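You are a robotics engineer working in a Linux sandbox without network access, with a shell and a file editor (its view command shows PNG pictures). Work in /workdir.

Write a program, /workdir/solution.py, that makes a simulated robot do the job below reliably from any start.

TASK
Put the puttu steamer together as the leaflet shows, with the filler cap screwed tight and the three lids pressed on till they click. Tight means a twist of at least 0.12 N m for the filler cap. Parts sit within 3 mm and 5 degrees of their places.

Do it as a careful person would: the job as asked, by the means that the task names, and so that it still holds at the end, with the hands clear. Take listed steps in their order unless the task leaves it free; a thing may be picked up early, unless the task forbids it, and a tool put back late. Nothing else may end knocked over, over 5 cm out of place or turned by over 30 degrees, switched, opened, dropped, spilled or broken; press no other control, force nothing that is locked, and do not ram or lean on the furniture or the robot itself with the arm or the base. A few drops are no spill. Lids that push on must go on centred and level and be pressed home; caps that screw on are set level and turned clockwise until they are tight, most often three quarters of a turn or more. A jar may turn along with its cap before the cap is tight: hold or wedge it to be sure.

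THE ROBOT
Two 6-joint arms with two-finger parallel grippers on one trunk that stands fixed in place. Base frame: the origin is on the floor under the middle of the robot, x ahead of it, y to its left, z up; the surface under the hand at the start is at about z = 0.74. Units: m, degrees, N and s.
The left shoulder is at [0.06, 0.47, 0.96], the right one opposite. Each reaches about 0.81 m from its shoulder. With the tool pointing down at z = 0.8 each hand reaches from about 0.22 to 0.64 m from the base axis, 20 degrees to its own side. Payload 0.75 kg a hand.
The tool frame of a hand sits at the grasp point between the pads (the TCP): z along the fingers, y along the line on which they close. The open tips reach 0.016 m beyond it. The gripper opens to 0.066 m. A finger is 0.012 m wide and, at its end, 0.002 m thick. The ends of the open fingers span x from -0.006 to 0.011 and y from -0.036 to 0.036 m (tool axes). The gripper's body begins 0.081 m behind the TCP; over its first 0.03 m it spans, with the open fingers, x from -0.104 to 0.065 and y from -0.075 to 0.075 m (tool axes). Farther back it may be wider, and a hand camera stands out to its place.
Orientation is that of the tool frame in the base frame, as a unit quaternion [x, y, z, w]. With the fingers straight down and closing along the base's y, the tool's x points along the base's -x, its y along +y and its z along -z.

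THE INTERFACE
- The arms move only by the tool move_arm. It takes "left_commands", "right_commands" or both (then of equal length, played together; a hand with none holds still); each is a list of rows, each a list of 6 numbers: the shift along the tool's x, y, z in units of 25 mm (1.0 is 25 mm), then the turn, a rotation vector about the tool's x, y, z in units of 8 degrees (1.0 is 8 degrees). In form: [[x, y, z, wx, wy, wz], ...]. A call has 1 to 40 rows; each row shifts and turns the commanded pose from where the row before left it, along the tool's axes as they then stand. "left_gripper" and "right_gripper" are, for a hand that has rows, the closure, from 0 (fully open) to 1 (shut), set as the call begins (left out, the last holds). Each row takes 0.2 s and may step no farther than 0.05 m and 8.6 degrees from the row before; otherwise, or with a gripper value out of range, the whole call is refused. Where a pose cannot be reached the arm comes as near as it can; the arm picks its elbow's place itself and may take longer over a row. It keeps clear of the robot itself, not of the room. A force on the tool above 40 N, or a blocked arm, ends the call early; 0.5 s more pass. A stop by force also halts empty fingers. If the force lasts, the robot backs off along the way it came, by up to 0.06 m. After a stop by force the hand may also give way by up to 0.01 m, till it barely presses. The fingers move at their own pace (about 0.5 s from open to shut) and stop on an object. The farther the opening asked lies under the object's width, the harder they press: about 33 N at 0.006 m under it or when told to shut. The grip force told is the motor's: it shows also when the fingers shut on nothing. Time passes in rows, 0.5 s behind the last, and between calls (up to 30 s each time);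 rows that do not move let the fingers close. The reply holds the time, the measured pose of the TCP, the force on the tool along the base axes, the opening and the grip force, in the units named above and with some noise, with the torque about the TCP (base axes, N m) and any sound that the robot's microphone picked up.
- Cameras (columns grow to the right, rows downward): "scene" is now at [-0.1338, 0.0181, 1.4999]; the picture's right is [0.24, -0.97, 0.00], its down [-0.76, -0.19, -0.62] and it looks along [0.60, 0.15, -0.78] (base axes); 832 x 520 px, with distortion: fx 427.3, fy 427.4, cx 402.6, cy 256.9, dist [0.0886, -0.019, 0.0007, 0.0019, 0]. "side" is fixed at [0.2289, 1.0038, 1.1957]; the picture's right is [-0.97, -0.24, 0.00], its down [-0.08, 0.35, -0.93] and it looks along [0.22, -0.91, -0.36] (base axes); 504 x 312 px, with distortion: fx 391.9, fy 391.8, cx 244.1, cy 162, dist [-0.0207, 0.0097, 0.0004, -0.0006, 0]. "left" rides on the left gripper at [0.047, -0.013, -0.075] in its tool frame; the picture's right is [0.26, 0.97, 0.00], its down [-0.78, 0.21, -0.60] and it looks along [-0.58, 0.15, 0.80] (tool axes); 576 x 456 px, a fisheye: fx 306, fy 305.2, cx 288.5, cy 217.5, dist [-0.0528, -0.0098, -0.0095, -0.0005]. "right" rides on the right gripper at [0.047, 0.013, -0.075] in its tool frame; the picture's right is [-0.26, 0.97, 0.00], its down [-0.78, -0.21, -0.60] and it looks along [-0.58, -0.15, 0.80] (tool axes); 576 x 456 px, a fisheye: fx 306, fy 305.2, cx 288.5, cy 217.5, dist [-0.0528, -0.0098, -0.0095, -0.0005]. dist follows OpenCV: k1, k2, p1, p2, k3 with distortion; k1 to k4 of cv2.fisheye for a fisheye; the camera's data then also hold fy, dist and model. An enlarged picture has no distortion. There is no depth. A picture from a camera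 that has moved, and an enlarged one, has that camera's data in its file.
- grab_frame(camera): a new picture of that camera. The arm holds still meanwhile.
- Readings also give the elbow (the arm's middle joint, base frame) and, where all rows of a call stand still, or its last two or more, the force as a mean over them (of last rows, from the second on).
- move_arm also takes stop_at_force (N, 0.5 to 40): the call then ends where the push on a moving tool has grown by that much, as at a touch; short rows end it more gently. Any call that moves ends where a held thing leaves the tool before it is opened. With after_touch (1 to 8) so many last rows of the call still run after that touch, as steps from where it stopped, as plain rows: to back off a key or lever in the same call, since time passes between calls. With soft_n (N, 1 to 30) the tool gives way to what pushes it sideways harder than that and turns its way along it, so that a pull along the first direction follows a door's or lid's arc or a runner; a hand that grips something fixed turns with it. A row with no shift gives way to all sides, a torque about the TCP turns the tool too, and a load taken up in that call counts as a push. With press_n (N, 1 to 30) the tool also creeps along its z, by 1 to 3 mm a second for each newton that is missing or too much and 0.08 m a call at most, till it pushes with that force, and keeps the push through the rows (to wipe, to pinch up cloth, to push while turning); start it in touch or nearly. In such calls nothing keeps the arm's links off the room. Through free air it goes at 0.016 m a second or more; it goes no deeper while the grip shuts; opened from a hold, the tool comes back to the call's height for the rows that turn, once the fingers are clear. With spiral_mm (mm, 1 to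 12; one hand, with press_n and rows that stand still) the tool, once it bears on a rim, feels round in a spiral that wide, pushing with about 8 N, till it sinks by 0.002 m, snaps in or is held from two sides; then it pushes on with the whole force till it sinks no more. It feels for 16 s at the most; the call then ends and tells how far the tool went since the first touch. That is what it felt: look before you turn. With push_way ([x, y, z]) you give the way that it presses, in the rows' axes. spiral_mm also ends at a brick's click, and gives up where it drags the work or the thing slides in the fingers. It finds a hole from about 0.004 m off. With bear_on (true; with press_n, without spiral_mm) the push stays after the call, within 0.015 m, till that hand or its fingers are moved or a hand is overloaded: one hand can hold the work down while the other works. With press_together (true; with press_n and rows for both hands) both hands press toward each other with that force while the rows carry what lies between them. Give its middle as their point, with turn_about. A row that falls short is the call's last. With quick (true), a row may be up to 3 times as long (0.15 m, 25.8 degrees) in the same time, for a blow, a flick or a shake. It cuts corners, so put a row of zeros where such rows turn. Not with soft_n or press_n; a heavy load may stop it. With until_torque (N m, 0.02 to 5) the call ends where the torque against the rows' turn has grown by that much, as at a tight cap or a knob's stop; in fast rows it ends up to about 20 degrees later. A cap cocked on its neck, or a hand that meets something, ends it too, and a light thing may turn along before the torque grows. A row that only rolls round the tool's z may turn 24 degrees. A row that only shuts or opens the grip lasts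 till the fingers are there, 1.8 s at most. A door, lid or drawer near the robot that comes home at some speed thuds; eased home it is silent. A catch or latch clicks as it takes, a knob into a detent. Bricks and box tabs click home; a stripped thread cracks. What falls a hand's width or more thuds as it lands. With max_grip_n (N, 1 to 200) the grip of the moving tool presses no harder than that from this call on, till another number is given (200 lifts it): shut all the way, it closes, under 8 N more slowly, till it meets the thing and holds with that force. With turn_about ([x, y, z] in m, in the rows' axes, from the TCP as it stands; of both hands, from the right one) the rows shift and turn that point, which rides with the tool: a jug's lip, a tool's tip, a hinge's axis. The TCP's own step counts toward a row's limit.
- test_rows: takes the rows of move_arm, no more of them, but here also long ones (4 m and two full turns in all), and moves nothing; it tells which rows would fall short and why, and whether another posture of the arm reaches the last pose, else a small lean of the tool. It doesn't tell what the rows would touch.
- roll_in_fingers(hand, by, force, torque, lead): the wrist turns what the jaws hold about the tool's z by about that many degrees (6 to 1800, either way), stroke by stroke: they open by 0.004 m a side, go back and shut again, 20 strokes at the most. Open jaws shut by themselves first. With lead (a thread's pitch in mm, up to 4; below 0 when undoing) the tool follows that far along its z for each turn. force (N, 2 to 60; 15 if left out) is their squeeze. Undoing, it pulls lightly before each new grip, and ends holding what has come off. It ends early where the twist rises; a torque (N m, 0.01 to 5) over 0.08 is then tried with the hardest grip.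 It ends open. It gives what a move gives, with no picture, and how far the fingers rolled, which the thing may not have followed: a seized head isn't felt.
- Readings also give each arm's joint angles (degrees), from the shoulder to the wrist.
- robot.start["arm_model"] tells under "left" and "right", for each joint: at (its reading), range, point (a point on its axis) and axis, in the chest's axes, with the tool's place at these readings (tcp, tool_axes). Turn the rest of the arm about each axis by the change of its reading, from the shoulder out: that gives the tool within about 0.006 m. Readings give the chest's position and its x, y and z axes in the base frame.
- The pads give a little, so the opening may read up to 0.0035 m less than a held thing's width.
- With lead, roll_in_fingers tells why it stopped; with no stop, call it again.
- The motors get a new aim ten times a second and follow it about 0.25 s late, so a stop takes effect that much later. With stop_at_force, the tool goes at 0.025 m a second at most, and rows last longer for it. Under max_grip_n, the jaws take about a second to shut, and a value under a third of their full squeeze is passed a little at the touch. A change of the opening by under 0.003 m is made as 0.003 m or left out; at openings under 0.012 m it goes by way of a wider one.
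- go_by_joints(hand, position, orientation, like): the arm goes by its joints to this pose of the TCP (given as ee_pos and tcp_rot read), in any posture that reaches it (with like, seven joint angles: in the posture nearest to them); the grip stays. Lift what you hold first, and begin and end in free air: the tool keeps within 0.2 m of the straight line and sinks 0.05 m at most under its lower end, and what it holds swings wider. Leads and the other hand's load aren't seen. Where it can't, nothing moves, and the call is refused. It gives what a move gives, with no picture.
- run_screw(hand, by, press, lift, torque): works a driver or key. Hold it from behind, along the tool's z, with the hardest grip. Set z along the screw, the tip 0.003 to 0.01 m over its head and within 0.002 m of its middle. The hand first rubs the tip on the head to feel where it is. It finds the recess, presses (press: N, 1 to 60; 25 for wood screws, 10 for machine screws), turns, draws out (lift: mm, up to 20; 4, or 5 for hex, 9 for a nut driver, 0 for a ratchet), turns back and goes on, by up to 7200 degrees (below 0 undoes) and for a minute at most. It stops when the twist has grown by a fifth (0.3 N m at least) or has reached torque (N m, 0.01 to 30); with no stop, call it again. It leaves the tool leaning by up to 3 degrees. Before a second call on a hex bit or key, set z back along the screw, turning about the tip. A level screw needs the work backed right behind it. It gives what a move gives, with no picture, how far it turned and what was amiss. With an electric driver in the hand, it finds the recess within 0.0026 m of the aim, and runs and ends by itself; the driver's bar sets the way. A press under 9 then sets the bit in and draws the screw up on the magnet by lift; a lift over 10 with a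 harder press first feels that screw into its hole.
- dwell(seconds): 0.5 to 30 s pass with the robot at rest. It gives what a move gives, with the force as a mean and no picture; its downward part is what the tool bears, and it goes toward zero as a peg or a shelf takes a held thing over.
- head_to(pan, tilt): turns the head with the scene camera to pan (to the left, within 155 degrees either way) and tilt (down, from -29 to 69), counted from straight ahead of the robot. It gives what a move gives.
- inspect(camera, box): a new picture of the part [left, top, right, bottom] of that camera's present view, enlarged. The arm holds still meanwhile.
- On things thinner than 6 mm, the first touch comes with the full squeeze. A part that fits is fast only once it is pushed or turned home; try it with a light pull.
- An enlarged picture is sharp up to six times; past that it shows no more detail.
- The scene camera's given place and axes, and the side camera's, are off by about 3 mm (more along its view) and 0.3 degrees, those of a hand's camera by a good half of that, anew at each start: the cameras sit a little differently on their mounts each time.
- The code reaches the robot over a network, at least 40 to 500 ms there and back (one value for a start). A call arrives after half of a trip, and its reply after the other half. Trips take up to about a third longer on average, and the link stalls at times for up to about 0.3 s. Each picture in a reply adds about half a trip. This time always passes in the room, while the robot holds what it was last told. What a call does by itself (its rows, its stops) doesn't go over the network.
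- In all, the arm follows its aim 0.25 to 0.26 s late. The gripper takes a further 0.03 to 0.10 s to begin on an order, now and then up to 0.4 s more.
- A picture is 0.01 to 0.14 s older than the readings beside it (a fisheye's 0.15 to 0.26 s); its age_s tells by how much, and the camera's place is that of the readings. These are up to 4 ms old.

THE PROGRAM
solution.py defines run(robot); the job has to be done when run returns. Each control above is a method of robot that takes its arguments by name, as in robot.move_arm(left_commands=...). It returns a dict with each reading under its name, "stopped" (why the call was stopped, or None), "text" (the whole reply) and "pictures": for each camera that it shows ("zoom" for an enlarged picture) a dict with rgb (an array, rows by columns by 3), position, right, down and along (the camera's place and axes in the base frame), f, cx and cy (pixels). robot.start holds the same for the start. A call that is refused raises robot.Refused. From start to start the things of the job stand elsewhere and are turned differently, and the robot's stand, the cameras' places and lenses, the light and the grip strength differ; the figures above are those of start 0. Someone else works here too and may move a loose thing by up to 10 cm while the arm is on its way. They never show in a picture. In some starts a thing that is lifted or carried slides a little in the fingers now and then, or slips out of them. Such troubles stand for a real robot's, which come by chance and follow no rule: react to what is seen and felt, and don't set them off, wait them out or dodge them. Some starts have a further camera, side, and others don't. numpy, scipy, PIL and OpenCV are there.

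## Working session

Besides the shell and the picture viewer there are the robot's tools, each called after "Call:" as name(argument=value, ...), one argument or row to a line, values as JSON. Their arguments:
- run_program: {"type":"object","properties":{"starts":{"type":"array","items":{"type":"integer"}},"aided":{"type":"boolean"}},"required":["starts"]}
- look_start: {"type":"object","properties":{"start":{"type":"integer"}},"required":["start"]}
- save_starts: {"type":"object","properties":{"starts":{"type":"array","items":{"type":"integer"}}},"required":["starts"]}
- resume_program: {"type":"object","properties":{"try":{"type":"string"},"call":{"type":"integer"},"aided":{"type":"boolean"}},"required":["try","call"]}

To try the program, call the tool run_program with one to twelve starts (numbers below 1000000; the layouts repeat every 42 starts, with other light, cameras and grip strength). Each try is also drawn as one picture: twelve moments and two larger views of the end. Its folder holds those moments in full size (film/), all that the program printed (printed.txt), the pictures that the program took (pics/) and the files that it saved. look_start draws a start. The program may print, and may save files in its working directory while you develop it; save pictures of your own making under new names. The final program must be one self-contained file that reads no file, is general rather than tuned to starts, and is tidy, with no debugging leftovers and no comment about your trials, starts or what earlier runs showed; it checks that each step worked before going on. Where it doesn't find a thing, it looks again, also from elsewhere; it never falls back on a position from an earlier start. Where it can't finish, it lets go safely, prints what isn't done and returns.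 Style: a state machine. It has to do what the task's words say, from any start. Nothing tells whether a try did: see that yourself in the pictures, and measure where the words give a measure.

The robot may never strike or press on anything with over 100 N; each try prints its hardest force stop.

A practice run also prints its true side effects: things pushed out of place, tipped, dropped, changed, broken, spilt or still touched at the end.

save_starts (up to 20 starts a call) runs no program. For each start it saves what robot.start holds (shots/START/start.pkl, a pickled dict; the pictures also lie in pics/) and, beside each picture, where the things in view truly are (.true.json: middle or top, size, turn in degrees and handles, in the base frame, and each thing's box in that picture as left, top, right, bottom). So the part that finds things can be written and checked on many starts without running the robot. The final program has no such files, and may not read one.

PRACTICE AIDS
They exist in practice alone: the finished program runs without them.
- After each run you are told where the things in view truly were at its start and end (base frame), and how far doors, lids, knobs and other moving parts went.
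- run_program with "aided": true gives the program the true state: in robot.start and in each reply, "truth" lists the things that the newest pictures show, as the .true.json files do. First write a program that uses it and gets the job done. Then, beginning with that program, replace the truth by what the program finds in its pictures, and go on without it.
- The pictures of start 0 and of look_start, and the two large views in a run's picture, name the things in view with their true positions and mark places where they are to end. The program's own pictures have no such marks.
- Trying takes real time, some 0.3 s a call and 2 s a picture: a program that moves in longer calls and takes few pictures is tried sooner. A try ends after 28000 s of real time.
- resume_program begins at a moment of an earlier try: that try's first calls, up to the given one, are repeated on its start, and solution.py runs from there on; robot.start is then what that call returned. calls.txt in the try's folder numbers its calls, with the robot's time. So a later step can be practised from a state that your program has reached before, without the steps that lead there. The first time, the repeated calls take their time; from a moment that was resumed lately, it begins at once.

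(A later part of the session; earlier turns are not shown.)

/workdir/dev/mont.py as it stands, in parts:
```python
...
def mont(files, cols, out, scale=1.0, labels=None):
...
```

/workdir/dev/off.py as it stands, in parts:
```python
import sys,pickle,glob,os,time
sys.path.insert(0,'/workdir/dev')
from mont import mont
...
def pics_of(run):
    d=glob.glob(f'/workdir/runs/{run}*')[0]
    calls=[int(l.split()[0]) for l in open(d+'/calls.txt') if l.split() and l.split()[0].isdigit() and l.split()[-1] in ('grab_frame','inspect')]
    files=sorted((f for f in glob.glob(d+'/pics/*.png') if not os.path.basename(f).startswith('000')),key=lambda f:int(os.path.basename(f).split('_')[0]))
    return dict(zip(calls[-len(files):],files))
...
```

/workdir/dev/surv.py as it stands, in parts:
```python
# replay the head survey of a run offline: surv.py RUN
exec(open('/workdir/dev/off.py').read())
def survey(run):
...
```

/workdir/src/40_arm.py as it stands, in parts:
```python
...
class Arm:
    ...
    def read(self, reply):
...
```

View /workdir/tmp/m.png

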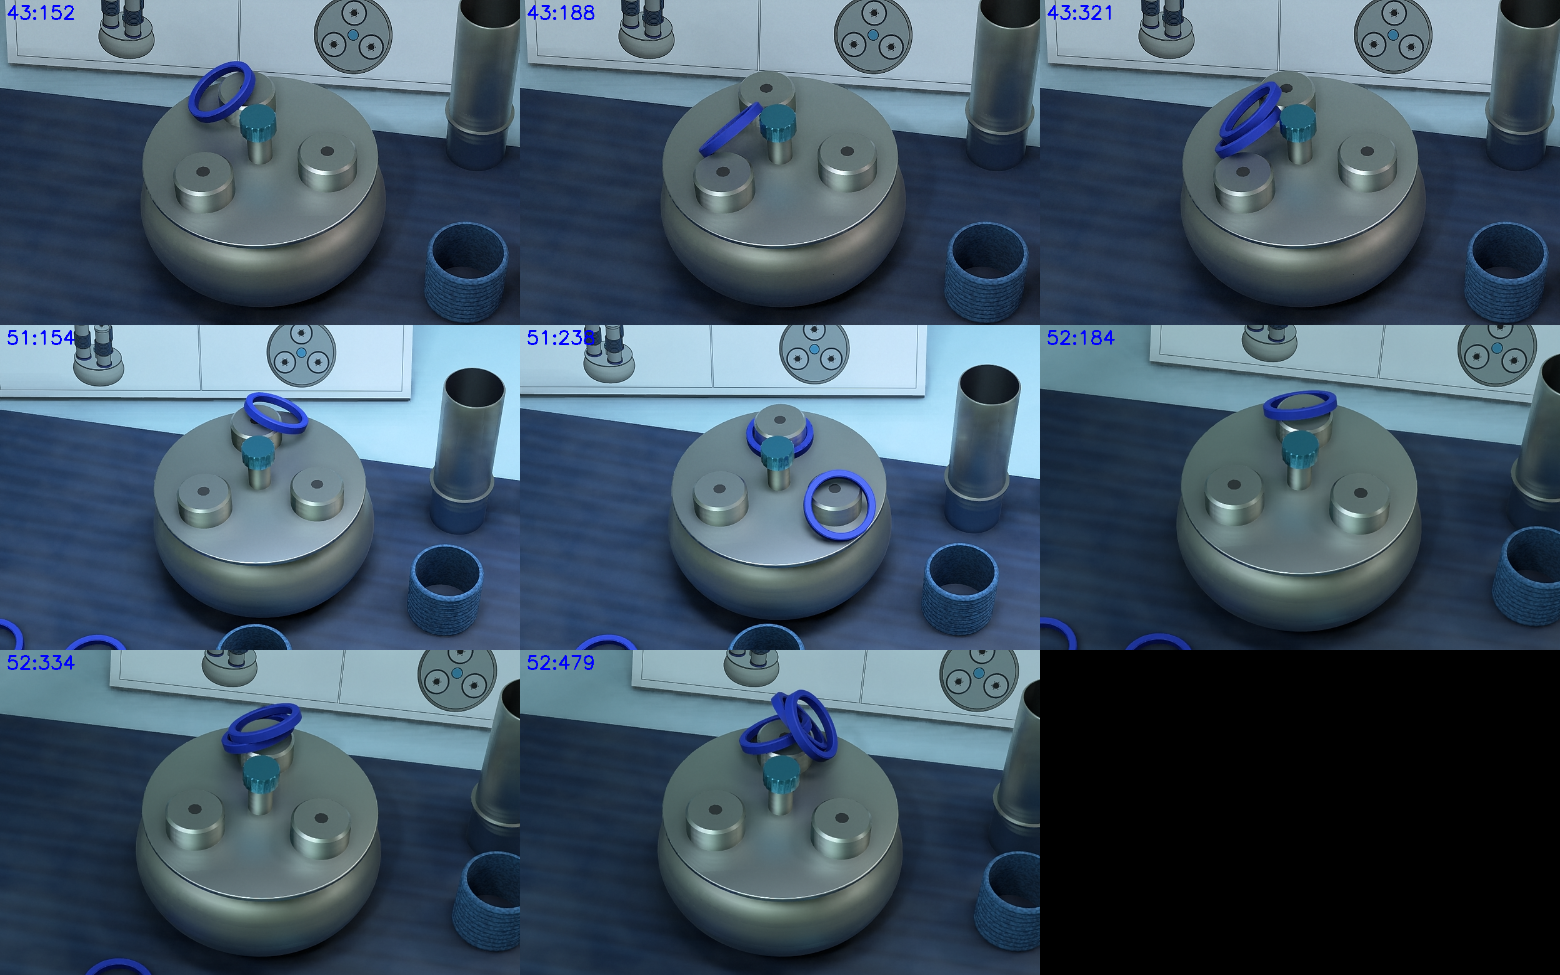

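```bash
cd /workdir; grep "TROUBLE\|DROP\|CHECK\|tamp \|fallen! .* 0\.[789]\|grasp ring\|lost\|plans\|HEARD" runs/039_start48/log.txt | awk '$1>112' | cut -c1-170 | head -60; echo; grep "TROUBLE\|DROP\|CHECK\|tamp \|fallen! .* 0\.[789][0-9]* [0-9]*$\|grasp ring\|lost\|plans\|HEARD" runs/039_start51/log.txt | awk '$1>112' | cut -c1-170 | head -60
```

```text
 119  200.4 CHECK cap [-0.08  0.06 -0.01] 0.3663
 119  200.4 plans [(2.3, 'left', array([0.39, 0.5 , 0.75]), 10)]
 125  212.3 grasp ring 0.0048 [-0.6   0.09 -0.25 -0.13  0.37  0.08]
 131  227.0 DROP [559.34 289.74 895.27]
 131  227.0 TROUBLE dropped on purpose
 145  235.9 fallen! [551.9  287.48 843.12] [0. 0. 1.] 0.9567 200
 145  235.9 plans [(6.5, 'left', array([0.55, 0.29, 0.84]), 0)]
 150  252.0 grasp ring 0.0048 [-0.62 -0.57 -0.29 -0.06  0.26  0.15]
 166  279.9 CHECK ring [ 0.3  -0.05 -0.34] 0.2604
 166  279.9 plans [(1.7, 'left', array([0.39, 0.43, 0.75]), 0)]
 173  293.5 grasp ring 0.0 [-0.59 -0.47  1.27 -0.2   0.15  0.15]
 173  293.5 TROUBLE the fingers closed to 0 mm on the ring
 184  300.8 plans [(1.7, 'left', array([0.39, 0.43, 0.75]), 0)]
 190  312.5 grasp ring 0.0048 [-0.66 -0.46  0.46 -0.31  0.47 -0.89]
 196  327.7 DROP [558.64 196.04 889.15]
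 196  327.7 TROUBLE dropped on purpose
 209  334.7 fallen! [572.46 243.12 857.17] [-0.49 -0.15  0.86] 0.5267 177
 210  334.7 fallen! [523.17 189.35 860.1 ] [ 0.24 -0.48  0.84] 0.4782 160
 211  334.7 fallen! [536.57 213.33 850.36] [0.19 0.42 0.89] 0.4457 180
 212  334.7 fallen! [718.58 180.68 768.39] [0.07 0.41 0.91] 0.5197 185
 213  334.7 fallen! [718.63 198.2  771.83] [ 0.15 -0.56  0.81] 0.4904 184
 295  470.2 plans [(2.3, 'left', array([0.37, 0.28, 0.75]), 0)]
 303  484.9 grasp ring 0.0051 [ 1.76 -1.18  0.41 -0.33 -0.47 -0.06]
 306  493.8 HEARD heard: thud
 306  493.8 TROUBLE the left arm was stopped: stopped in row 12 (left hand): the held thing left the tool; the commanded pose is now the measured one
 320  502.8 fallen! [482.69 188.91 857.04] [-0.36  0.09  0.93] 0.9528 229
 322  502.8 fallen! [573.51 245.17 858.55] [-0.49 -0.15  0.86] 0.5193 177
 323  502.8 fallen! [584.99 170.02 884.44] [ 0.18 -0.69  0.7 ] 0.4504 218
 324  502.8 fallen! [511.98 252.15 857.11] [-0.15  0.33  0.93] 0.2465 128
 326  502.8 fallen! [ 692.48 -418.66  775.07] [-0.25 -0.42  0.87] 0.3591 180
 327  502.8 fallen! [ 242.45 -156.52  778.74] [0.55 0.27 0.79] 0.3082 254
 412  654.6 plans [(5.7, 'left', array([0.49, 0.19, 0.85]), 0)]
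 419  669.5 grasp ring 0.0051 [ 0.99 -0.17 -0.3  -0.05  0.02 -0.04]
 435  697.5 CHECK ring [ 0.66 -0.26  1.83] 4.171
 435  697.5 TROUBLE the ring doesn't sit in its place
 435  697.5 state tamp [('ring', 1)] left cpu 99 wall 1624
 440  709.1 tamp 28.3958 [0.55 0.57 0.93] [ 4.1 -2.   1.5]
 444  713.5 CHECK ring [ 0.79 -0.25  4.15] 9.9622
 444  713.5 TROUBLE the ring doesn't sit in its place
 444  713.5 state tamp [('ring', 1)] left cpu 107 wall 1656
 449  729.4 tamp 26.4795 [0.46 0.27 0.65] [ 5.  -3.4  3.3]
 453  733.8 CHECK ring [ 0.85 -1.19  1.98] 4.5646
 453  733.8 TROUBLE the ring doesn't sit in its place
 453  733.8 state tamp [('ring', 1)] left cpu 108 wall 1690
 459  746.3 tamp 28.3411 [ 0.65  1.9  -0.22] [-6.9  4.6 -2.7]
 463  750.8 CHECK ring [ 0.16 -0.69  1.94] 4.6189
 463  750.8 TROUBLE the ring doesn't sit in its place
 463  750.8 state tamp [('ring', 1)] left cpu 110 wall 1723
 468  764.4 tamp 26.9458 [0.55 0.38 0.83] [-5.6  3.3 -1.8]
 472  768.8 CHECK ring [ 0.05 -0.26  3.69] 7.8346
 472  768.8 TROUBLE the ring doesn't sit in its place
 472  768.8 state tamp [('ring', 1)] left cpu 113 wall 1757
 477  780.0 tamp 27.2998 [-0.09 -0.29  1.87] [-8.   3.8 -1.5]
 481  784.3 CHECK ring [-0.19 -0.04  1.81] 4.9266
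 481  784.3 TROUBLE the ring doesn't sit in its place
 481  784.3 state tamp [('ring', 1)] left cpu 115 wall 1786
 486  798.5 tamp 26.7357 [-0.08  1.17  0.39] [-3.4  1.5 -0.9]
 490  802.8 CHECK ring [ 0.23 -0.41  3.78] 8.7906
 490  802.8 TROUBLE the ring doesn't sit in its place
 503  816.4 fallen! [575.28 199.84 846.73] [-0.12 -0.1   0.99] 0.9407 153

 115  213.6 CHECK cap [ 0.03 -0.11 -0.09] 0.183
 115  213.6 plans [(1.9, 'left', array([0.32, 0.5 , 0.75]), 0)]
 121  226.9 grasp ring 0.0049 [ 0.38  1.05 -0.53  0.35  0.14 -0.13]
 127  241.9 DROP [553.72 184.05 900.78]
 127  241.9 TROUBLE dropped on purpose
 141  271.5 TROUBLE the ring is not seen in its place
 153  288.1 lost ring [0.54 0.2  0.84] 0.3888 223
 155  288.1 fallen! [557.53 183.35 853.66] [ 0.35 -0.31  0.88] 0.985 191
 155  288.1 plans [(11.3, 'left', array([0.56, 0.18, 0.85]), 30)]
 161  309.7 grasp ring 0.0054 [ 0.9   0.58 -2.08  0.28  0.28 -0.01]
 179  343.5 CHECK ring [ 0.19 -0.06 11.49] 20.4002
 179  343.5 TROUBLE the ring doesn't sit in its place
 179  343.5 plans [(3.4, 'left', array([0.54, 0.19, 0.85]), 0)]
 184  357.3 grasp ring 0.0051 [ 0.31 -0.31 -0.81 -0.1  -0.11  0.38]
 199  389.0 CHECK ring [ 0.03  0.84 -0.01] 1.1823
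 199  389.0 plans [(1.3, 'left', array([0.34, 0.38, 0.75]), 0)]
 204  400.8 grasp ring 0.0049 [ 0.08 -0.22  0.85  0.14  0.11  0.06]
 210  416.2 DROP [457.7  120.37 890.83]
 210  416.2 TROUBLE dropped on purpose
 225  453.3 TROUBLE the ring is not seen in its place
 237  470.9 lost ring [0.47 0.13 0.84] 0.5916 224
 239  470.9 fallen! [451.09 119.86 863.14] [-0.4  -0.2   0.89] 0.9772 213
 239  470.9 plans [(5.5, 'left', array([0.45, 0.12, 0.86]), 0)]
 244  494.2 grasp ring 0.0054 [ 0.96  0.44  0.59  0.02 -0.2   0.04]
 260  525.0 CHECK ring [ 0.11  0.62 -0.6 ] 0.6252
 260  525.0 plans [(1.5, 'left', array([0.34, 0.29, 0.75]), 0)]
 267  540.9 grasp ring 0.0049 [ 0.62 -0.22  0.57  0.12  0.15 -0.06]
 273  554.9 DROP [457.21 187.15 893.34]
 273  554.9 TROUBLE dropped on purpose
 287  564.5 fallen! [465.44 182.77 852.88] [-0.4   0.27  0.87] 0.7794 134
 288  564.5 fallen! [451.63 180.04 869.93] [-0.5   0.2   0.84] 0.773 209
 289  564.5 fallen! [453.14 180.5  868.27] [-0.5   0.2   0.84] 0.77 207
 373  720.6 TROUBLE no ring is to be seen
 384  725.2 fallen! [451.68 180.17 870.01] [-0.5   0.2   0.84] 0.7782 209
 385  725.2 fallen! [453.37 180.69 868.18] [-0.5   0.2   0.84] 0.7806 207
 470  882.3 TROUBLE no ring is to be seen
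 481  887.0 fallen! [465.77 182.98 852.64] [-0.41  0.27  0.87] 0.763 133
 482  887.0 fallen! [451.38 180.06 870.29] [-0.49  0.2   0.84] 0.7773 210
 483  887.0 fallen! [453.42 180.71 868.04] [-0.5   0.2   0.84] 0.771 207
 578 1048.3 fallen! [451.73 180.19 869.92] [-0.5   0.2   0.84] 0.7782 209
 579 1048.3 fallen! [453.51 180.73 868.  ] [-0.5   0.2   0.84] 0.7806 207
 583 1048.3 TROUBLE no ring is to be seen
 592 1048.3 fallen! [465.66 182.95 852.77] [-0.4   0.27  0.87] 0.7921 134
 593 1048.3 fallen! [451.78 180.2  869.88] [-0.5   0.2   0.84] 0.7761 209
 597 1048.3 TROUBLE no ring is to be seen
 606 1048.3 fallen! [465.45 182.92 852.99] [-0.4   0.27  0.87] 0.7757 135
 611 1048.3 TROUBLE no ring is to be seen
 620 1048.3 fallen! [453.45 180.71 868.08] [-0.5   0.2   0.84] 0.7689 207
 625 1048.3 TROUBLE no ring is to be seen
 634 1048.3 fallen! [453.51 180.73 868.01] [-0.5   0.19  0.84] 0.7689 207
 639 1048.3 TROUBLE no ring is to be seen
 650 1048.3 fallen! [463.52 183.4  857.57] [-0.54  0.18  0.82] 0.8018 152
 653 1048.3 TROUBLE no ring is to be seen
 662 1048.3 fallen! [453.48 180.71 868.04] [-0.5   0.19  0.84] 0.7657 207
 667 1048.3 TROUBLE no ring is to be seen
 676 1048.3 fallen! [465.79 182.96 852.64] [-0.4   0.27  0.87] 0.7794 134
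 677 1048.3 fallen! [453.38 180.68 868.14] [-0.5   0.2   0.84] 0.7689 207
```

```bash
cd /workdir; cat > tmp/e.py <<'E'
import sys; sys.path.insert(0,'/workdir/dev')
exec(open('/workdir/dev/off.py').read())
ims=[]
for run,k in [('039_start48',208),('039_start48',319),('039_start48',502),('039_start51',286),('039_start43',513)]:
    P=pics_of(run); k=max(n for n in P if n<=k)
    im=cv2.imread(P[k])[...,::-1].copy(); cv2.putText(im,f'{run[-2:]}:{k}',(10,30),0,1,(255,0,0),2); ims.append(cv2.resize(im,(520,325)))
mont(ims,3,'/workdir/tmp/m.png')
E
python3 tmp/e.py; ls runs/039_start48/st | sort -n | tr '\n' ' '; echo; awk '$1>=196 && $1<=215' runs/039_start48/log.txt | grep -v followed | cut -c1-140; cat dev/mont.py
```

```text
0.pkl 38.pkl 41.pkl 45.pkl 47.pkl 50.pkl 51.pkl 52.pkl 55.pkl 57.pkl 60.pkl 65.pkl 67.pkl 72.pkl 73.pkl 74.pkl 76.pkl 83.pkl 85.pkl 92.pkl 94.pkl 101.pkl 103.pkl 113.pkl 117.pkl 119.pkl 122.pkl 126.pkl 128.pkl 131.pkl 134.pkl 145.pkl 148.pkl 151.pkl 153.pkl 156.pkl 160.pkl 164.pkl 166.pkl 169.pkl 173.pkl 175.pkl 184.pkl 187.pkl 191.pkl 193.pkl 196.pkl 198.pkl 214.pkl 295.pkl 300.pkl 304.pkl 306.pkl 309.pkl 327.pkl 412.pkl 417.pkl 420.pkl 422.pkl 425.pkl 429.pkl 433.pkl 435.pkl 442.pkl 444.pkl 451.pkl 453.pkl 461.pkl 463.pkl 470.pkl 472.pkl 479.pkl 481.pkl 488.pkl 490.pkl 492.pkl 503.pkl 505.pkl 512.pkl 514.pkl 
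 196  327.7 DROP [558.64 196.04 889.15]
 196  327.7 TROUBLE dropped on purpose
 196  327.7 state recover [('ring', 1)] left cpu 36 wall 873
 198  329.8 state review [('ring', 1)] left cpu 36 wall 876
 201  334.7 look True 0 0.95/1342 plate 0.96/662 u 0.4 low:
 208  334.7 fallen 0.4741 [571.65 242.82 857.8 ] [-0.49 -0.17  0.86] 0.5055 179
 208  334.7 fallen 0.3961 [572.21 204.13 840.41] [ 0.59 -0.29  0.76] 0.4763 90
 208  334.7 fallen 0.3637 [523.13 189.34 860.18] [ 0.24 -0.5   0.83] 0.4912 158
 208  334.7 fallen 0.3401 [536.31 212.43 850.61] [0.2  0.41 0.89] 0.46 184
 208  334.7 fallen 0.3053 [510.99 166.07 861.2 ] [-0.39 -0.18  0.9 ] 0.2984 228
 208  334.7 fallen 0.2807 [530.86 172.07 844.48] [-0.2   0.27  0.94] 0.1923 122
 208  334.7 fallen 0.2712 [463.62 173.04 854.9 ] [0.2  0.36 0.91] 0.2919 234
 208  334.7 fallen 0.2671 [474.   258.19 861.41] [-0.33  0.31  0.89] 0.3032 229
 208  334.7 fallen 0.267 [498.58 266.27 839.16] [-0.07 -0.05  1.  ] 0.2533 95
 208  334.7 fallen 0.2662 [501.04 243.25 860.96] [-0.02  0.6   0.8 ] 0.3422 156
 209  334.7 fallen! [572.46 243.12 857.17] [-0.49 -0.15  0.86] 0.5267 177
 210  334.7 fallen! [523.17 189.35 860.1 ] [ 0.24 -0.48  0.84] 0.4782 160
 211  334.7 fallen! [536.57 213.33 850.36] [0.19 0.42 0.89] 0.4457 180
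 211  334.7 fallen 0.5609 [763.64 389.06 777.02] [-0.1  -0.74  0.66] 0.5688 106
 211  334.7 fallen 0.5466 [717.6  198.44 772.41] [ 0.17 -0.55  0.82] 0.6325 110
 211  334.7 fallen 0.4629 [252.26 -82.84 776.42] [0.86 0.01 0.52] 0.7979 106
 211  334.7 fallen 0.4575 [ 253.82 -101.13  773.98] [0.86 0.03 0.51] 0.8484 105
 211  334.7 fallen 0.448 [718.47 180.03 769.32] [0.07 0.5  0.86] 0.6406 110
 211  334.7 fallen 0.446 [250.76 351.71 771.61] [ 0.71 -0.06  0.7 ] 0.638 113
 211  334.7 fallen 0.4327 [ 690.89 -420.65  773.52] [-0.3  -0.43  0.85] 0.4833 99
 211  334.7 fallen 0.4327 [ 228.22 -202.19  773.04] [-0.52 -0.28  0.8 ] 0.4411 103
 211  334.7 fallen 0.432 [ 241.85 -158.35  774.08] [0.49 0.21 0.85] 0.4454 103
 211  334.7 fallen 0.4317 [ 741.36 -454.35  772.51] [-0.54 -0.26  0.8 ] 0.4292 95
 212  334.7 fallen! [718.58 180.68 768.39] [0.07 0.41 0.91] 0.5197 185
 213  334.7 fallen! [718.63 198.2  771.83] [ 0.15 -0.56  0.81] 0.4904 184
 214  334.7 fallen! [763.12 389.21 776.99] [-0.09 -0.76  0.64] 0.4603 175
 214  334.7 state search [('ring', 1)] left cpu 52 wall 954
import sys, cv2, numpy as np
def mont(files, cols, out, scale=1.0, labels=None):
    ims=[cv2.imread(f) if isinstance(f,str) else f for f in files]
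    h=max(i.shape[0] for i in ims); w=max(i.shape[1] for i in ims)
    rows=(len(ims)+cols-1)//cols
    M=np.zeros((rows*h,cols*w,3),np.uint8)
    for k,i in enumerate(ims):
        r,c=divmod(k,cols); M[r*h:r*h+i.shape[0],c*w:c*w+i.shape[1]]=i
        if labels: cv2.putText(M,str(labels[k]),(c*w+5,r*h+22),0,0.7,(0,255,255),2)
    if scale!=1: M=cv2.resize(M,None,fx=scale,fy=scale,interpolation=cv2.INTER_AREA if scale<1 else cv2.INTER_CUBIC)
    cv2.imwrite(out,M)
if __name__=='__main__':
    fs=sys.argv[4:]
    mont(fs,int(sys.argv[2]),sys.argv[1],float(sys.argv[3]),[f.split('/')[-1][:-4] for f in fs])
```

View /workdir/tmp/m.png

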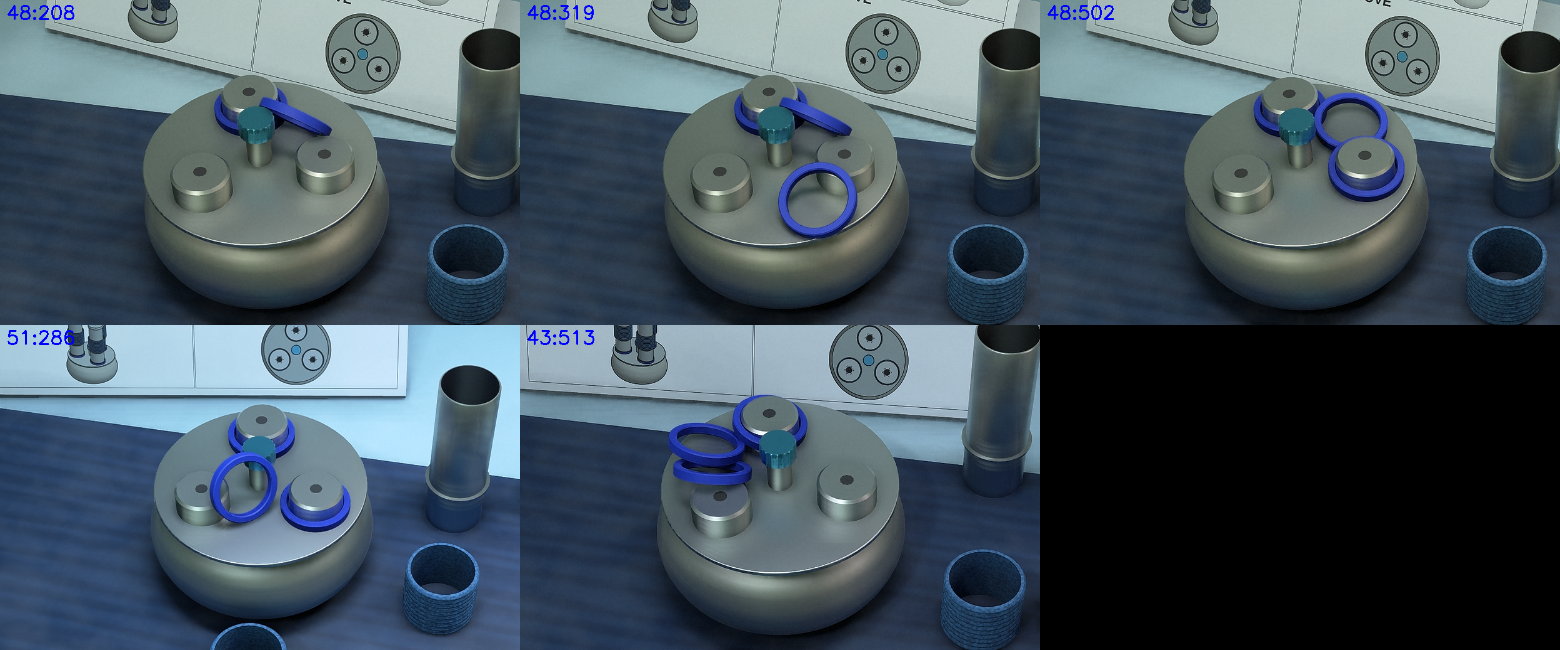

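```bash
cd /workdir; for d in runs/03[1567]_*; do n=$(grep -c "left the tool\|has left the fingers" $d/printed.txt); [ $n -gt 0 ] && { echo -n "$d: "; if [ -f $d/log.txt ]; then grep -A1 "TROUBLE.*\(left the tool\|has left the fingers\)" $d/log.txt | grep -o "\[('[a-z]*', [0-9])\]" | tr '\n' ' '; echo; else echo $n; fi; }; done; cat dev/ed.py; cat dev/final.py
```

```text
runs/031_start104: [('lid', 1)] 
runs/031_start74: [('tube', 0)] 
runs/031_start86: [('sieve', 0)] 
runs/031_start88: [('cap', 0)] 
runs/035_start91: [('ring', 2)] 
runs/035_start92: [('tube', 0)] 
runs/035_start93: [('sleeve', 0)] 
runs/036_start105: [('ring', 2)] [('ring', 2)] 
runs/036_start106: [('ring', 2)] 
runs/037_start105: 1
runs/037_start112: 1
runs/037_start115: 2
runs/037_start119: 1
def sub(f,a,b,n=1):
    import glob
    f=glob.glob(f'/workdir/src/{f}*')[0]
    s=open(f).read(); assert s.count(a)>=1,(f,a); open(f,'w').write(s.replace(a,b,n))
import glob,re,ast
src=''.join(open(f).read() for f in sorted(glob.glob('/workdir/src/*.py'))).rstrip()+'\n'
src=re.sub(r'(?m)^ +note\(.*\)\n','',src)
def sub(a,b):
    global src
    assert src.count(a)==1,a
    src=src.replace(a,b)
sub('''        self.joints, self.gap = list(mine["joint angles"]), mine["finger_gap"]
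        self.force, self.torque = np.array(mine["contact_force"]), np.array(mine["ft_torque"])
''','''        self.joints, self.gap, self.torque = list(mine["joint angles"]), mine["finger_gap"], np.array(mine["ft_torque"])
''')
sub('for score, T, view in sorted(spots, key=lambda spot: -spot[0])[:500]','for _, T, view in sorted(spots, key=lambda spot: -spot[0])[:500]')
sub('''    def run(self, state=None):
        state = state or self.survey
''','''    def run(self):
        state = self.survey
''')
sub('''        self.rgb, self.camera = pic["rgb"], camera
        self.size = np.array(self.rgb.shape[1::-1])
''','''        rgb, self.camera = pic["rgb"], camera
        self.size = np.array(rgb.shape[1::-1])
''')
src=src.replace('self.rgb','rgb')
assert 'note' not in src and '.force' not in src.replace('grip.force','')
ast.parse(src); open('/workdir/solution.py','w').write(src); print(len(src.splitlines()),'lines')
```

```bash
cd /workdir; cat src/40_arm.py
```

```text
# ---------------------------------------------------------------- the arms

UPPER_ARM, FOREARM, HAND = 0.30594, 0.3, 0.1998
ELBOW_BEND = np.radians(11.31)
JOINT_RANGE = np.radians([[-175, 175], [-92.7, 81.3], [-9.3, 166.7], [-175, 175], [-105, 126], [-175, 175]])
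OPEN = 0.066
BRISK = 0.2  # m/s; faster moves need quick rows
CAMERA_ON_LEFT_HAND = pose((0.0471, -0.0128, -0.0745), spin(2, np.radians(-14.83)) @ spin(1, np.radians(-36.65)) @ spin(2, np.pi / 2))
STIFFNESS = np.array([63.0, 370.0, 330.0, 15.0, 55.0, 15.0])  # N m per radian
FRICTION = np.radians([0.14, 0.68, 0.38, 0.15, 0.24, 0.14])  # how far a moving joint trails its aim
LOADED = np.radians([0.0, 0.066, 0.0, 0.0, 0.0, 0.0])  # and how much farther per N m of weight beyond 8
SAG = np.radians([0.0, 0.112, 0.02, 0.78, 0.42, 0.0])  # how far it hangs under its aim, per N m of weight
DROOP = np.radians([0.0, 0.0, 0.22, 0.0, 0.05, 0.0])  # and with no weight
CREEP = np.array([5.0, 22.0, 20.0])  # s in which the first three joints creep up to an aim within their friction

# A finger's sections (z, x range, range of y beyond the pad) and the boxes of the gripper's body, mm in tool axes.
FINGER = np.array([(16, -4, 8, 0, 2), (-15, -14, 18, 3.5, 13), (-42, -23, 27, 7, 23), (-55, -25, 35, 8.5, 26), (-80, -22, 24, 9, 26)])
FINGERTIPS = np.array([2, 0, 16]) * MM
BODY = [((-33, 33), (-75, 75), (-125, -81)), ((-35, 35), (-50, 50), (-215, -125)),
        ((25, 67), (-33, 33), (-115, -72)), ((-104, -25), (-30, 30), (-140, -83))]


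def finger_pieces(gap):
    """The corners of convex pieces that make up the two fingers, in the tool's frame."""
    sections = [np.array([(x * MM, side * (gap / 2 + y * MM), z * MM) for x in (x0, x1) for y in (y0, y1)])
                for side in (1, -1) for z, x0, x1, y0, y1 in FINGER]
    return [np.linspace(sections[k], sections[k + 1], 7) for k in range(len(sections) - 1) if k != len(FINGER) - 1]


def finger_points(gap):
    corners = np.concatenate(finger_pieces(gap))
    return np.concatenate([corners, (corners[:, :2] + corners[:, 2:]) / 2], 1).reshape(-1, 3)


def box_points(box):
    grid = np.stack(np.meshgrid(*(np.linspace(low, high, (high - low) // 15 + 2) for low, high in box)), -1).reshape(-1, 3)
    return grid[((grid == grid.min(0)) | (grid == grid.max(0))).any(1)] * MM


BODY_POINTS = np.vstack([box_points(box) for box in BODY])


class Arm:
    """One arm. Its angles q are those that the motors read; T is where the tool truly is thought to be."""

    def __init__(self, robot, belief, name):
        self.robot, self.belief, self.name = robot, belief, name
        self.side = 1 if name == "left" else -1
        self.shoulder = np.round(np.add(robot.start["arm_model"][name]["point"][1], robot.start["chest position"]), 3)
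        self.slot = belief.slot(13)
        belief.cov[self.slot, self.slot] = np.diag(np.r_[np.radians([1.2, 0.8, 0.8, 2.5, 1.2, 2.5, 0.04, 0.06, 0.4, 0.6]), [0.5 * MM] * 3] ** 2)
        self.read(robot.start)
        self.aim = self.q.copy()
        self.bias, self.closure, self.sure = -DROOP, 0.0, False
        self.load, self.parked, self.heard = None, False, ""
        mirror = np.diag([1, self.side, 1, 1]) @ CAMERA_ON_LEFT_HAND @ np.diag([self.side, 1, 1, 1])
        self.camera = Frame(belief)
        self.camera.put(self, self.T @ mirror, spread(1.5, 0.2))

    # -- geometry

    def chain(self, q):
        """For true angles: each joint's place and axis, and the tool's pose."""
        place, rot, places, axes = self.shoulder + 0 * q[..., :3], np.eye(3), [], []
        for k, (axis, length) in enumerate(zip((2, 1, 1, 2, 1, 2), (0, UPPER_ARM, FOREARM, 0, 0, HAND))):
            rot = rot @ spin(axis, q[..., k])
            places.append(place)
            axes.append(rot[..., axis])
            place = place + length * rot[..., 2]
        return np.stack(places, -2), np.stack(axes, -2), pose(place, rot)

    def angles(self, T):
        """The true angles for tool poses, with the elbow up; NaN where the arm is too short."""
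        wrist = T[..., :3, 3] - HAND * T[..., :3, 2] - self.shoulder
        way, span = np.arctan2(wrist[..., 1], wrist[..., 0]), norm(wrist)
        cosine = (span ** 2 - UPPER_ARM ** 2 - FOREARM ** 2) / (2 * UPPER_ARM * FOREARM)
        elbow = np.arccos(np.where(abs(cosine) < 1, cosine, np.nan))
        lean = np.arccos(wrist[..., 2] / span) - np.arctan2(FOREARM * np.sin(elbow), UPPER_ARM + FOREARM * np.cos(elbow))
        rest = np.swapaxes(spin(2, way) @ spin(1, lean + elbow), -1, -2) @ T[..., :3, :3]
        return np.stack([way, lean, elbow, np.arctan2(rest[..., 1, 2], rest[..., 0, 2]),
                         np.arccos(np.clip(rest[..., 2, 2], -1, 1)), np.arctan2(rest[..., 2, 1], -rest[..., 2, 0])], -1)

    def jacobian(self, q):
        places, axes, T = self.chain(q)
        return np.hstack([np.cross(axes, T[:3, 3] - places), axes]).T

    def weight_torques(self, q):
        places, axes, T = self.chain(q)
        masses = ((places[..., 2, :], 0.9, 1), (places[..., 3, :], 1.0, 2), (T[..., :3, 3] - 0.12 * T[..., :3, 2], 0.9, 4))
        return sum((np.cross(at[..., None, :] - places, -9.8 * mass * UP) * axes).sum(-1) * (np.arange(6) <= last)
                   for at, mass, last in masses)

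    def play(self, q):
        """By how much the true angles differ from those that are read."""
        error = self.belief.x[self.slot]
        return error[:6] + self.weight_torques(q) * np.r_[0, error[6:10], 0]

    def tool(self, q):
        return shifted(self.chain(q + self.play(q))[2], self.belief.x[self.slot][10:])

    def solve(self, T):
        """The readings at which the tool truly is at T."""
        true = self.angles(shifted(T, -self.belief.x[self.slot][10:]))
        return true - self.play(true - self.play(true))

    @property
    def T(self):
        key = self.q.tobytes() + self.belief.x[self.slot].tobytes()
        if key != self.known[0]:
            self.known = key, self.tool(self.q)
        return self.known[1]

    @property
    def pos(self):
        return self.T[:3, 3]

    def slope(self):
        jacobian, out = self.jacobian(self.q + self.play(self.q)), np.zeros((6, len(self.belief.x)))
        out[:, self.slot] = np.hstack([jacobian, (jacobian * self.weight_torques(self.q))[:, 1:5], np.eye(6, 3)])
        return out

    # -- motion

    def read(self, reply):
        mine = {key[len(self.name) + 1:]: value for key, value in reply.items() if key.startswith(self.name + "_")}
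        q = np.radians(np.delete(mine["joint angles"], 2)) * (-self.side, 1, 1, -self.side, 1, -self.side)
        q[1:3] += ELBOW_BEND, -ELBOW_BEND
        told = pose(mine["ee_pos"], Rotation.from_quat(mine["tcp_rot"]).as_matrix())
        weighted = self.jacobian(q).T * (25, 25, 25, 1, 1, 1)
        self.q = q + np.linalg.solve(weighted @ self.jacobian(q) + np.eye(6), weighted @ twist_between(self.chain(q)[2], told))
        self.joints, self.gap = list(mine["joint angles"]), mine["finger_gap"]
        self.force, self.torque = np.array(mine["contact_force"]), np.array(mine["ft_torque"])
        self.known = None, None

    def call(self, control, **arguments):
        reply = getattr(self.robot, control)(**arguments)
        self.read(reply)
        self.heard += str(reply.get("heard", ""))
        self.belief.cov[self.slot, self.slot] += np.diag(np.r_[np.radians([0.006] * 3 + [0.012] * 3), [0] * 4, [0.05 * MM] * 3] ** 2)
        return reply

    def take_over(self):
        """In free air: make sure of the pose that the motors aim at, which rows only change relatively."""
        self.aim = self.q + self.hang(self.q)
        T = self.chain(self.aim)[2]
        self.call("go_by_joints", hand=self.name, position=T[:3, 3].tolist(),
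                  orientation=Rotation.from_matrix(T[:3, :3]).as_quat().tolist(), like=self.joints)
        self.sure = True

    def send(self, aims, **options):
        """Give the motors these angles, one set a row."""
        options[self.name + "_gripper"] = self.closure
        aims = np.vstack([np.linspace(self.aim, aims[0], 2 + int(abs(aims[0] - self.aim)[:5].sum() / 0.07))[1:-1], aims])
        for first in range(0, len(aims), 40):
            poses = self.chain(np.vstack([self.aim, aims[first:first + 40]]))[2]
            steps = [inverse(before) @ after for before, after in zip(poses, poses[1:])]
            options[self.name + "_commands"] = [np.r_[step[:3, 3] / 0.025, np.degrees(rotvec(step[:3, :3])) / 8].tolist()
                                                for step in steps]
            reply = self.call("move_arm", **options)
            before, self.aim = self.aim, np.array(aims[first:first + 40][-1])
            if reply["stopped"] and "until_torque" in options:
                self.aim, self.sure = np.r_[before[:5], self.q[5] + self.torque[2] / STIFFNESS[5]], False
                break
            if reply["stopped"]:
                self.aim, self.sure = self.q + self.hang(self.q), False
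                raise Trouble(f"the {self.name} arm was stopped: {reply['stopped']}")
        return reply

    def hang(self, q):
        """The lead at which no joint is strained."""
        return self.bias - SAG * self.weight_torques(q)

    def friction(self, q):
        return FRICTION + LOADED * (abs(self.weight_torques(q)) - 8)

    def pressing(self, q, force):
        """The aim at which the tool, held up at the posture q, pushes straight down with that force."""
        lead = -force * self.jacobian(q)[2] / STIFFNESS
        return q + self.hang(q) + lead + np.clip(4 * lead, -FRICTION, FRICTION)

    def relax(self):
        self.send([self.q + self.hang(self.q)] * 2)

    def roll_to(self, angle, pace, **options):
        """Turn the last joint alone to that angle, by pace degrees a row."""
        goal = np.r_[self.aim[:5], np.radians(angle)]
        rows = int(np.ceil(abs(angle - np.degrees(self.aim[5])) / pace))
        return self.send(np.vstack([np.linspace(self.aim, goal, rows + 1)[1:], goal]), **options)

    def dip(self, angle):
        """Sink by the shoulder alone, which strays less than a move of all joints."""
        start, lead = self.q + self.hang(self.q), np.eye(6)[1] * self.friction(self.q)
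        goal = start + np.eye(6)[1] * angle
        self.send(np.vstack([np.linspace(start + lead, goal + lead, 5), goal + lead, goal + lead, goal]))

    def paced(self, path, speed, room):
        """Postures along a path, one a row, that start and end gently and are slow where there is little room."""
        fine = np.vstack([np.linspace(a, b, 12 + int(abs(b - a).max() / 0.02))[:-1] for a, b in zip(path, path[1:])] + [path[-1]])
        poses = self.chain(fine)[2]
        turned = np.arccos(np.clip(((poses[1:, :3, :3] * poses[:-1, :3, :3]).sum((1, 2)) - 1) / 2, -1, 1))
        rows = np.maximum(norm(np.diff(poses[:, :3, 3], axis=0)) / (0.2 * speed), turned / (0.33 if speed > BRISK else min(0.12, 2.5 * speed)))
        if room:
            rows /= np.clip(minimum_filter1d(room(fine[1:]), 7) / 0.03, 0.45, 1) ** 2
        clock = np.r_[0, np.cumsum(rows + 1e-9)]
        count = np.arange(1, np.ceil(clock[-1] + 1.2) + 1)
        times = np.cumsum(np.minimum(1, 0.45 * np.minimum(count, count[::-1])))
        return np.column_stack([np.interp(times * clock[-1] / times[-1], clock, joint) for joint in fine.T])

    def follow(self, legs, speed, free=True, room=None):
        """Go along these legs of readings, leading each joint by its friction, and come to rest unstrained."""
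        path = self.q[None]
        for leg in legs:
            path = np.vstack([path, self.paced(np.vstack([path[-1], leg]), speed, room)])
        steps = np.diff(path, axis=0)
        way = np.sign(steps) * (np.ptp(path, axis=0) > 0.4 * FRICTION.min())
        aims = path[1:] + self.hang(path[1:]) + way * self.friction(path[1:])
        first = np.linspace(self.aim, aims[0] - steps[0], 2 + int(abs(aims[0] - steps[0] - self.aim).max() / 0.03))[1:]
        self.send(np.vstack([first, aims, aims[-1], aims[-1], path[-1] + self.hang(path[-1])]), quick=speed > BRISK)
        note("followed", speed, free, *np.degrees([path[-1], path[-1] - self.q, steps.sum(0), steps[-1], aims[-1] - self.q, self.bias]))
        if abs(path[-1] - self.q).max() > 0.15:
            self.take_over()
            raise Trouble(f"the {self.name} arm didn't get where it was sent")
        if free:
            moved = abs(steps[-3:].sum(0)) > 1.5 * FRICTION
            self.bias += 0.25 * moved * np.clip(path[-1] - self.q, -0.01, 0.01)

    def legs(self, *goals):
        """Legs of readings that take the tool straight from here to each of these poses in turn; None if it can't."""
        legs = []
        for start, goal in zip((self.T,) + goals, goals):
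            twist = twist_between(start, goal)
            shares = np.linspace(0, 1, 2 + int(norm(twist[:3]) / 0.01 + norm(twist[3:]) / 0.05))[1:]
            legs.append(self.solve(np.array([pose(start[:3, 3] + s * twist[:3], turn(s * twist[3:]) @ start[:3, :3]) for s in shares])))
        path = np.vstack([self.q] + legs)
        smooth = abs(np.diff(path, axis=0)).max() < 0.5 and path[1:, 4].min() > min(0.14, self.q[4])  # the wrist must not flip
        return legs if smooth and within_range(path[1:], 0.5).all() else None

    def go_straight(self, goals, speed, free=True):
        legs = self.legs(*goals)
        if not legs:
            raise Trouble(f"the {self.name} arm doesn't reach there")
        self.follow(legs, speed, free)

    def settle(self, point, goal, across, along):
        """Bring a point of the tool's frame that near to the goal, across and in height."""
        boost, friction, leeway = np.ones(3), self.friction(self.q)[:3], np.array([across, across, along])
        for _ in range(8):
            now, before = apply(self.T, point), self.q[:3]
            miss = (goal - now) / leeway
            if norm(miss) < 1 or boost.max() > 1.75:  # there, or held up by something
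                break
            slope = carried(self.jacobian(self.q), now - self.pos)[:3, :3] / leeway[:, None]
            step = np.linalg.pinv(slope * (1, 0, 1)) @ miss  # the shoulder only moves by jumps, so do without it if that will do
            if norm(slope @ step - miss) > 0.7:
                step = np.linalg.solve(slope, miss)
            jump = abs(step) > FRICTION[:3] * (0.5, 0.05, 0.5)
            lead = np.where(jump, step + np.sign(step) * friction * boost, 0.85 * np.clip(step * CREEP / 2, -friction, friction))
            rest = self.q + self.hang(self.q)
            self.send([rest + np.pad(lead, (0, 3))] * (4 if jump.any() else 11) + [rest + np.pad(step, (0, 3))])
            note("settle", miss * leeway / MM, np.degrees(step), np.degrees(lead), np.degrees(self.q[:3] - before))
            boost = np.where(jump & ((self.q[:3] - before) * step < 0.4 * step ** 2), boost + 0.25, 1)

    def pause(self, rows, **options):
        return self.send([self.aim] * rows, **options)

    def set_opening(self, gap):
        """The fingers go there during the next move."""
        self.closure = float(np.clip(1 - gap / OPEN, 0, 1))

    def open_to(self, gap):
        self.set_opening(gap)
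        self.pause(1)

    def shut(self, force):
        self.closure, self.heard = 1.0, ""
        self.pause(5 if force < 8 else 2, max_grip_n=force)


def within_range(q, margin):
    return ((q > JOINT_RANGE[:, 0] + np.radians(margin)) & (q < JOINT_RANGE[:, 1] - np.radians(margin))).all(-1)
```

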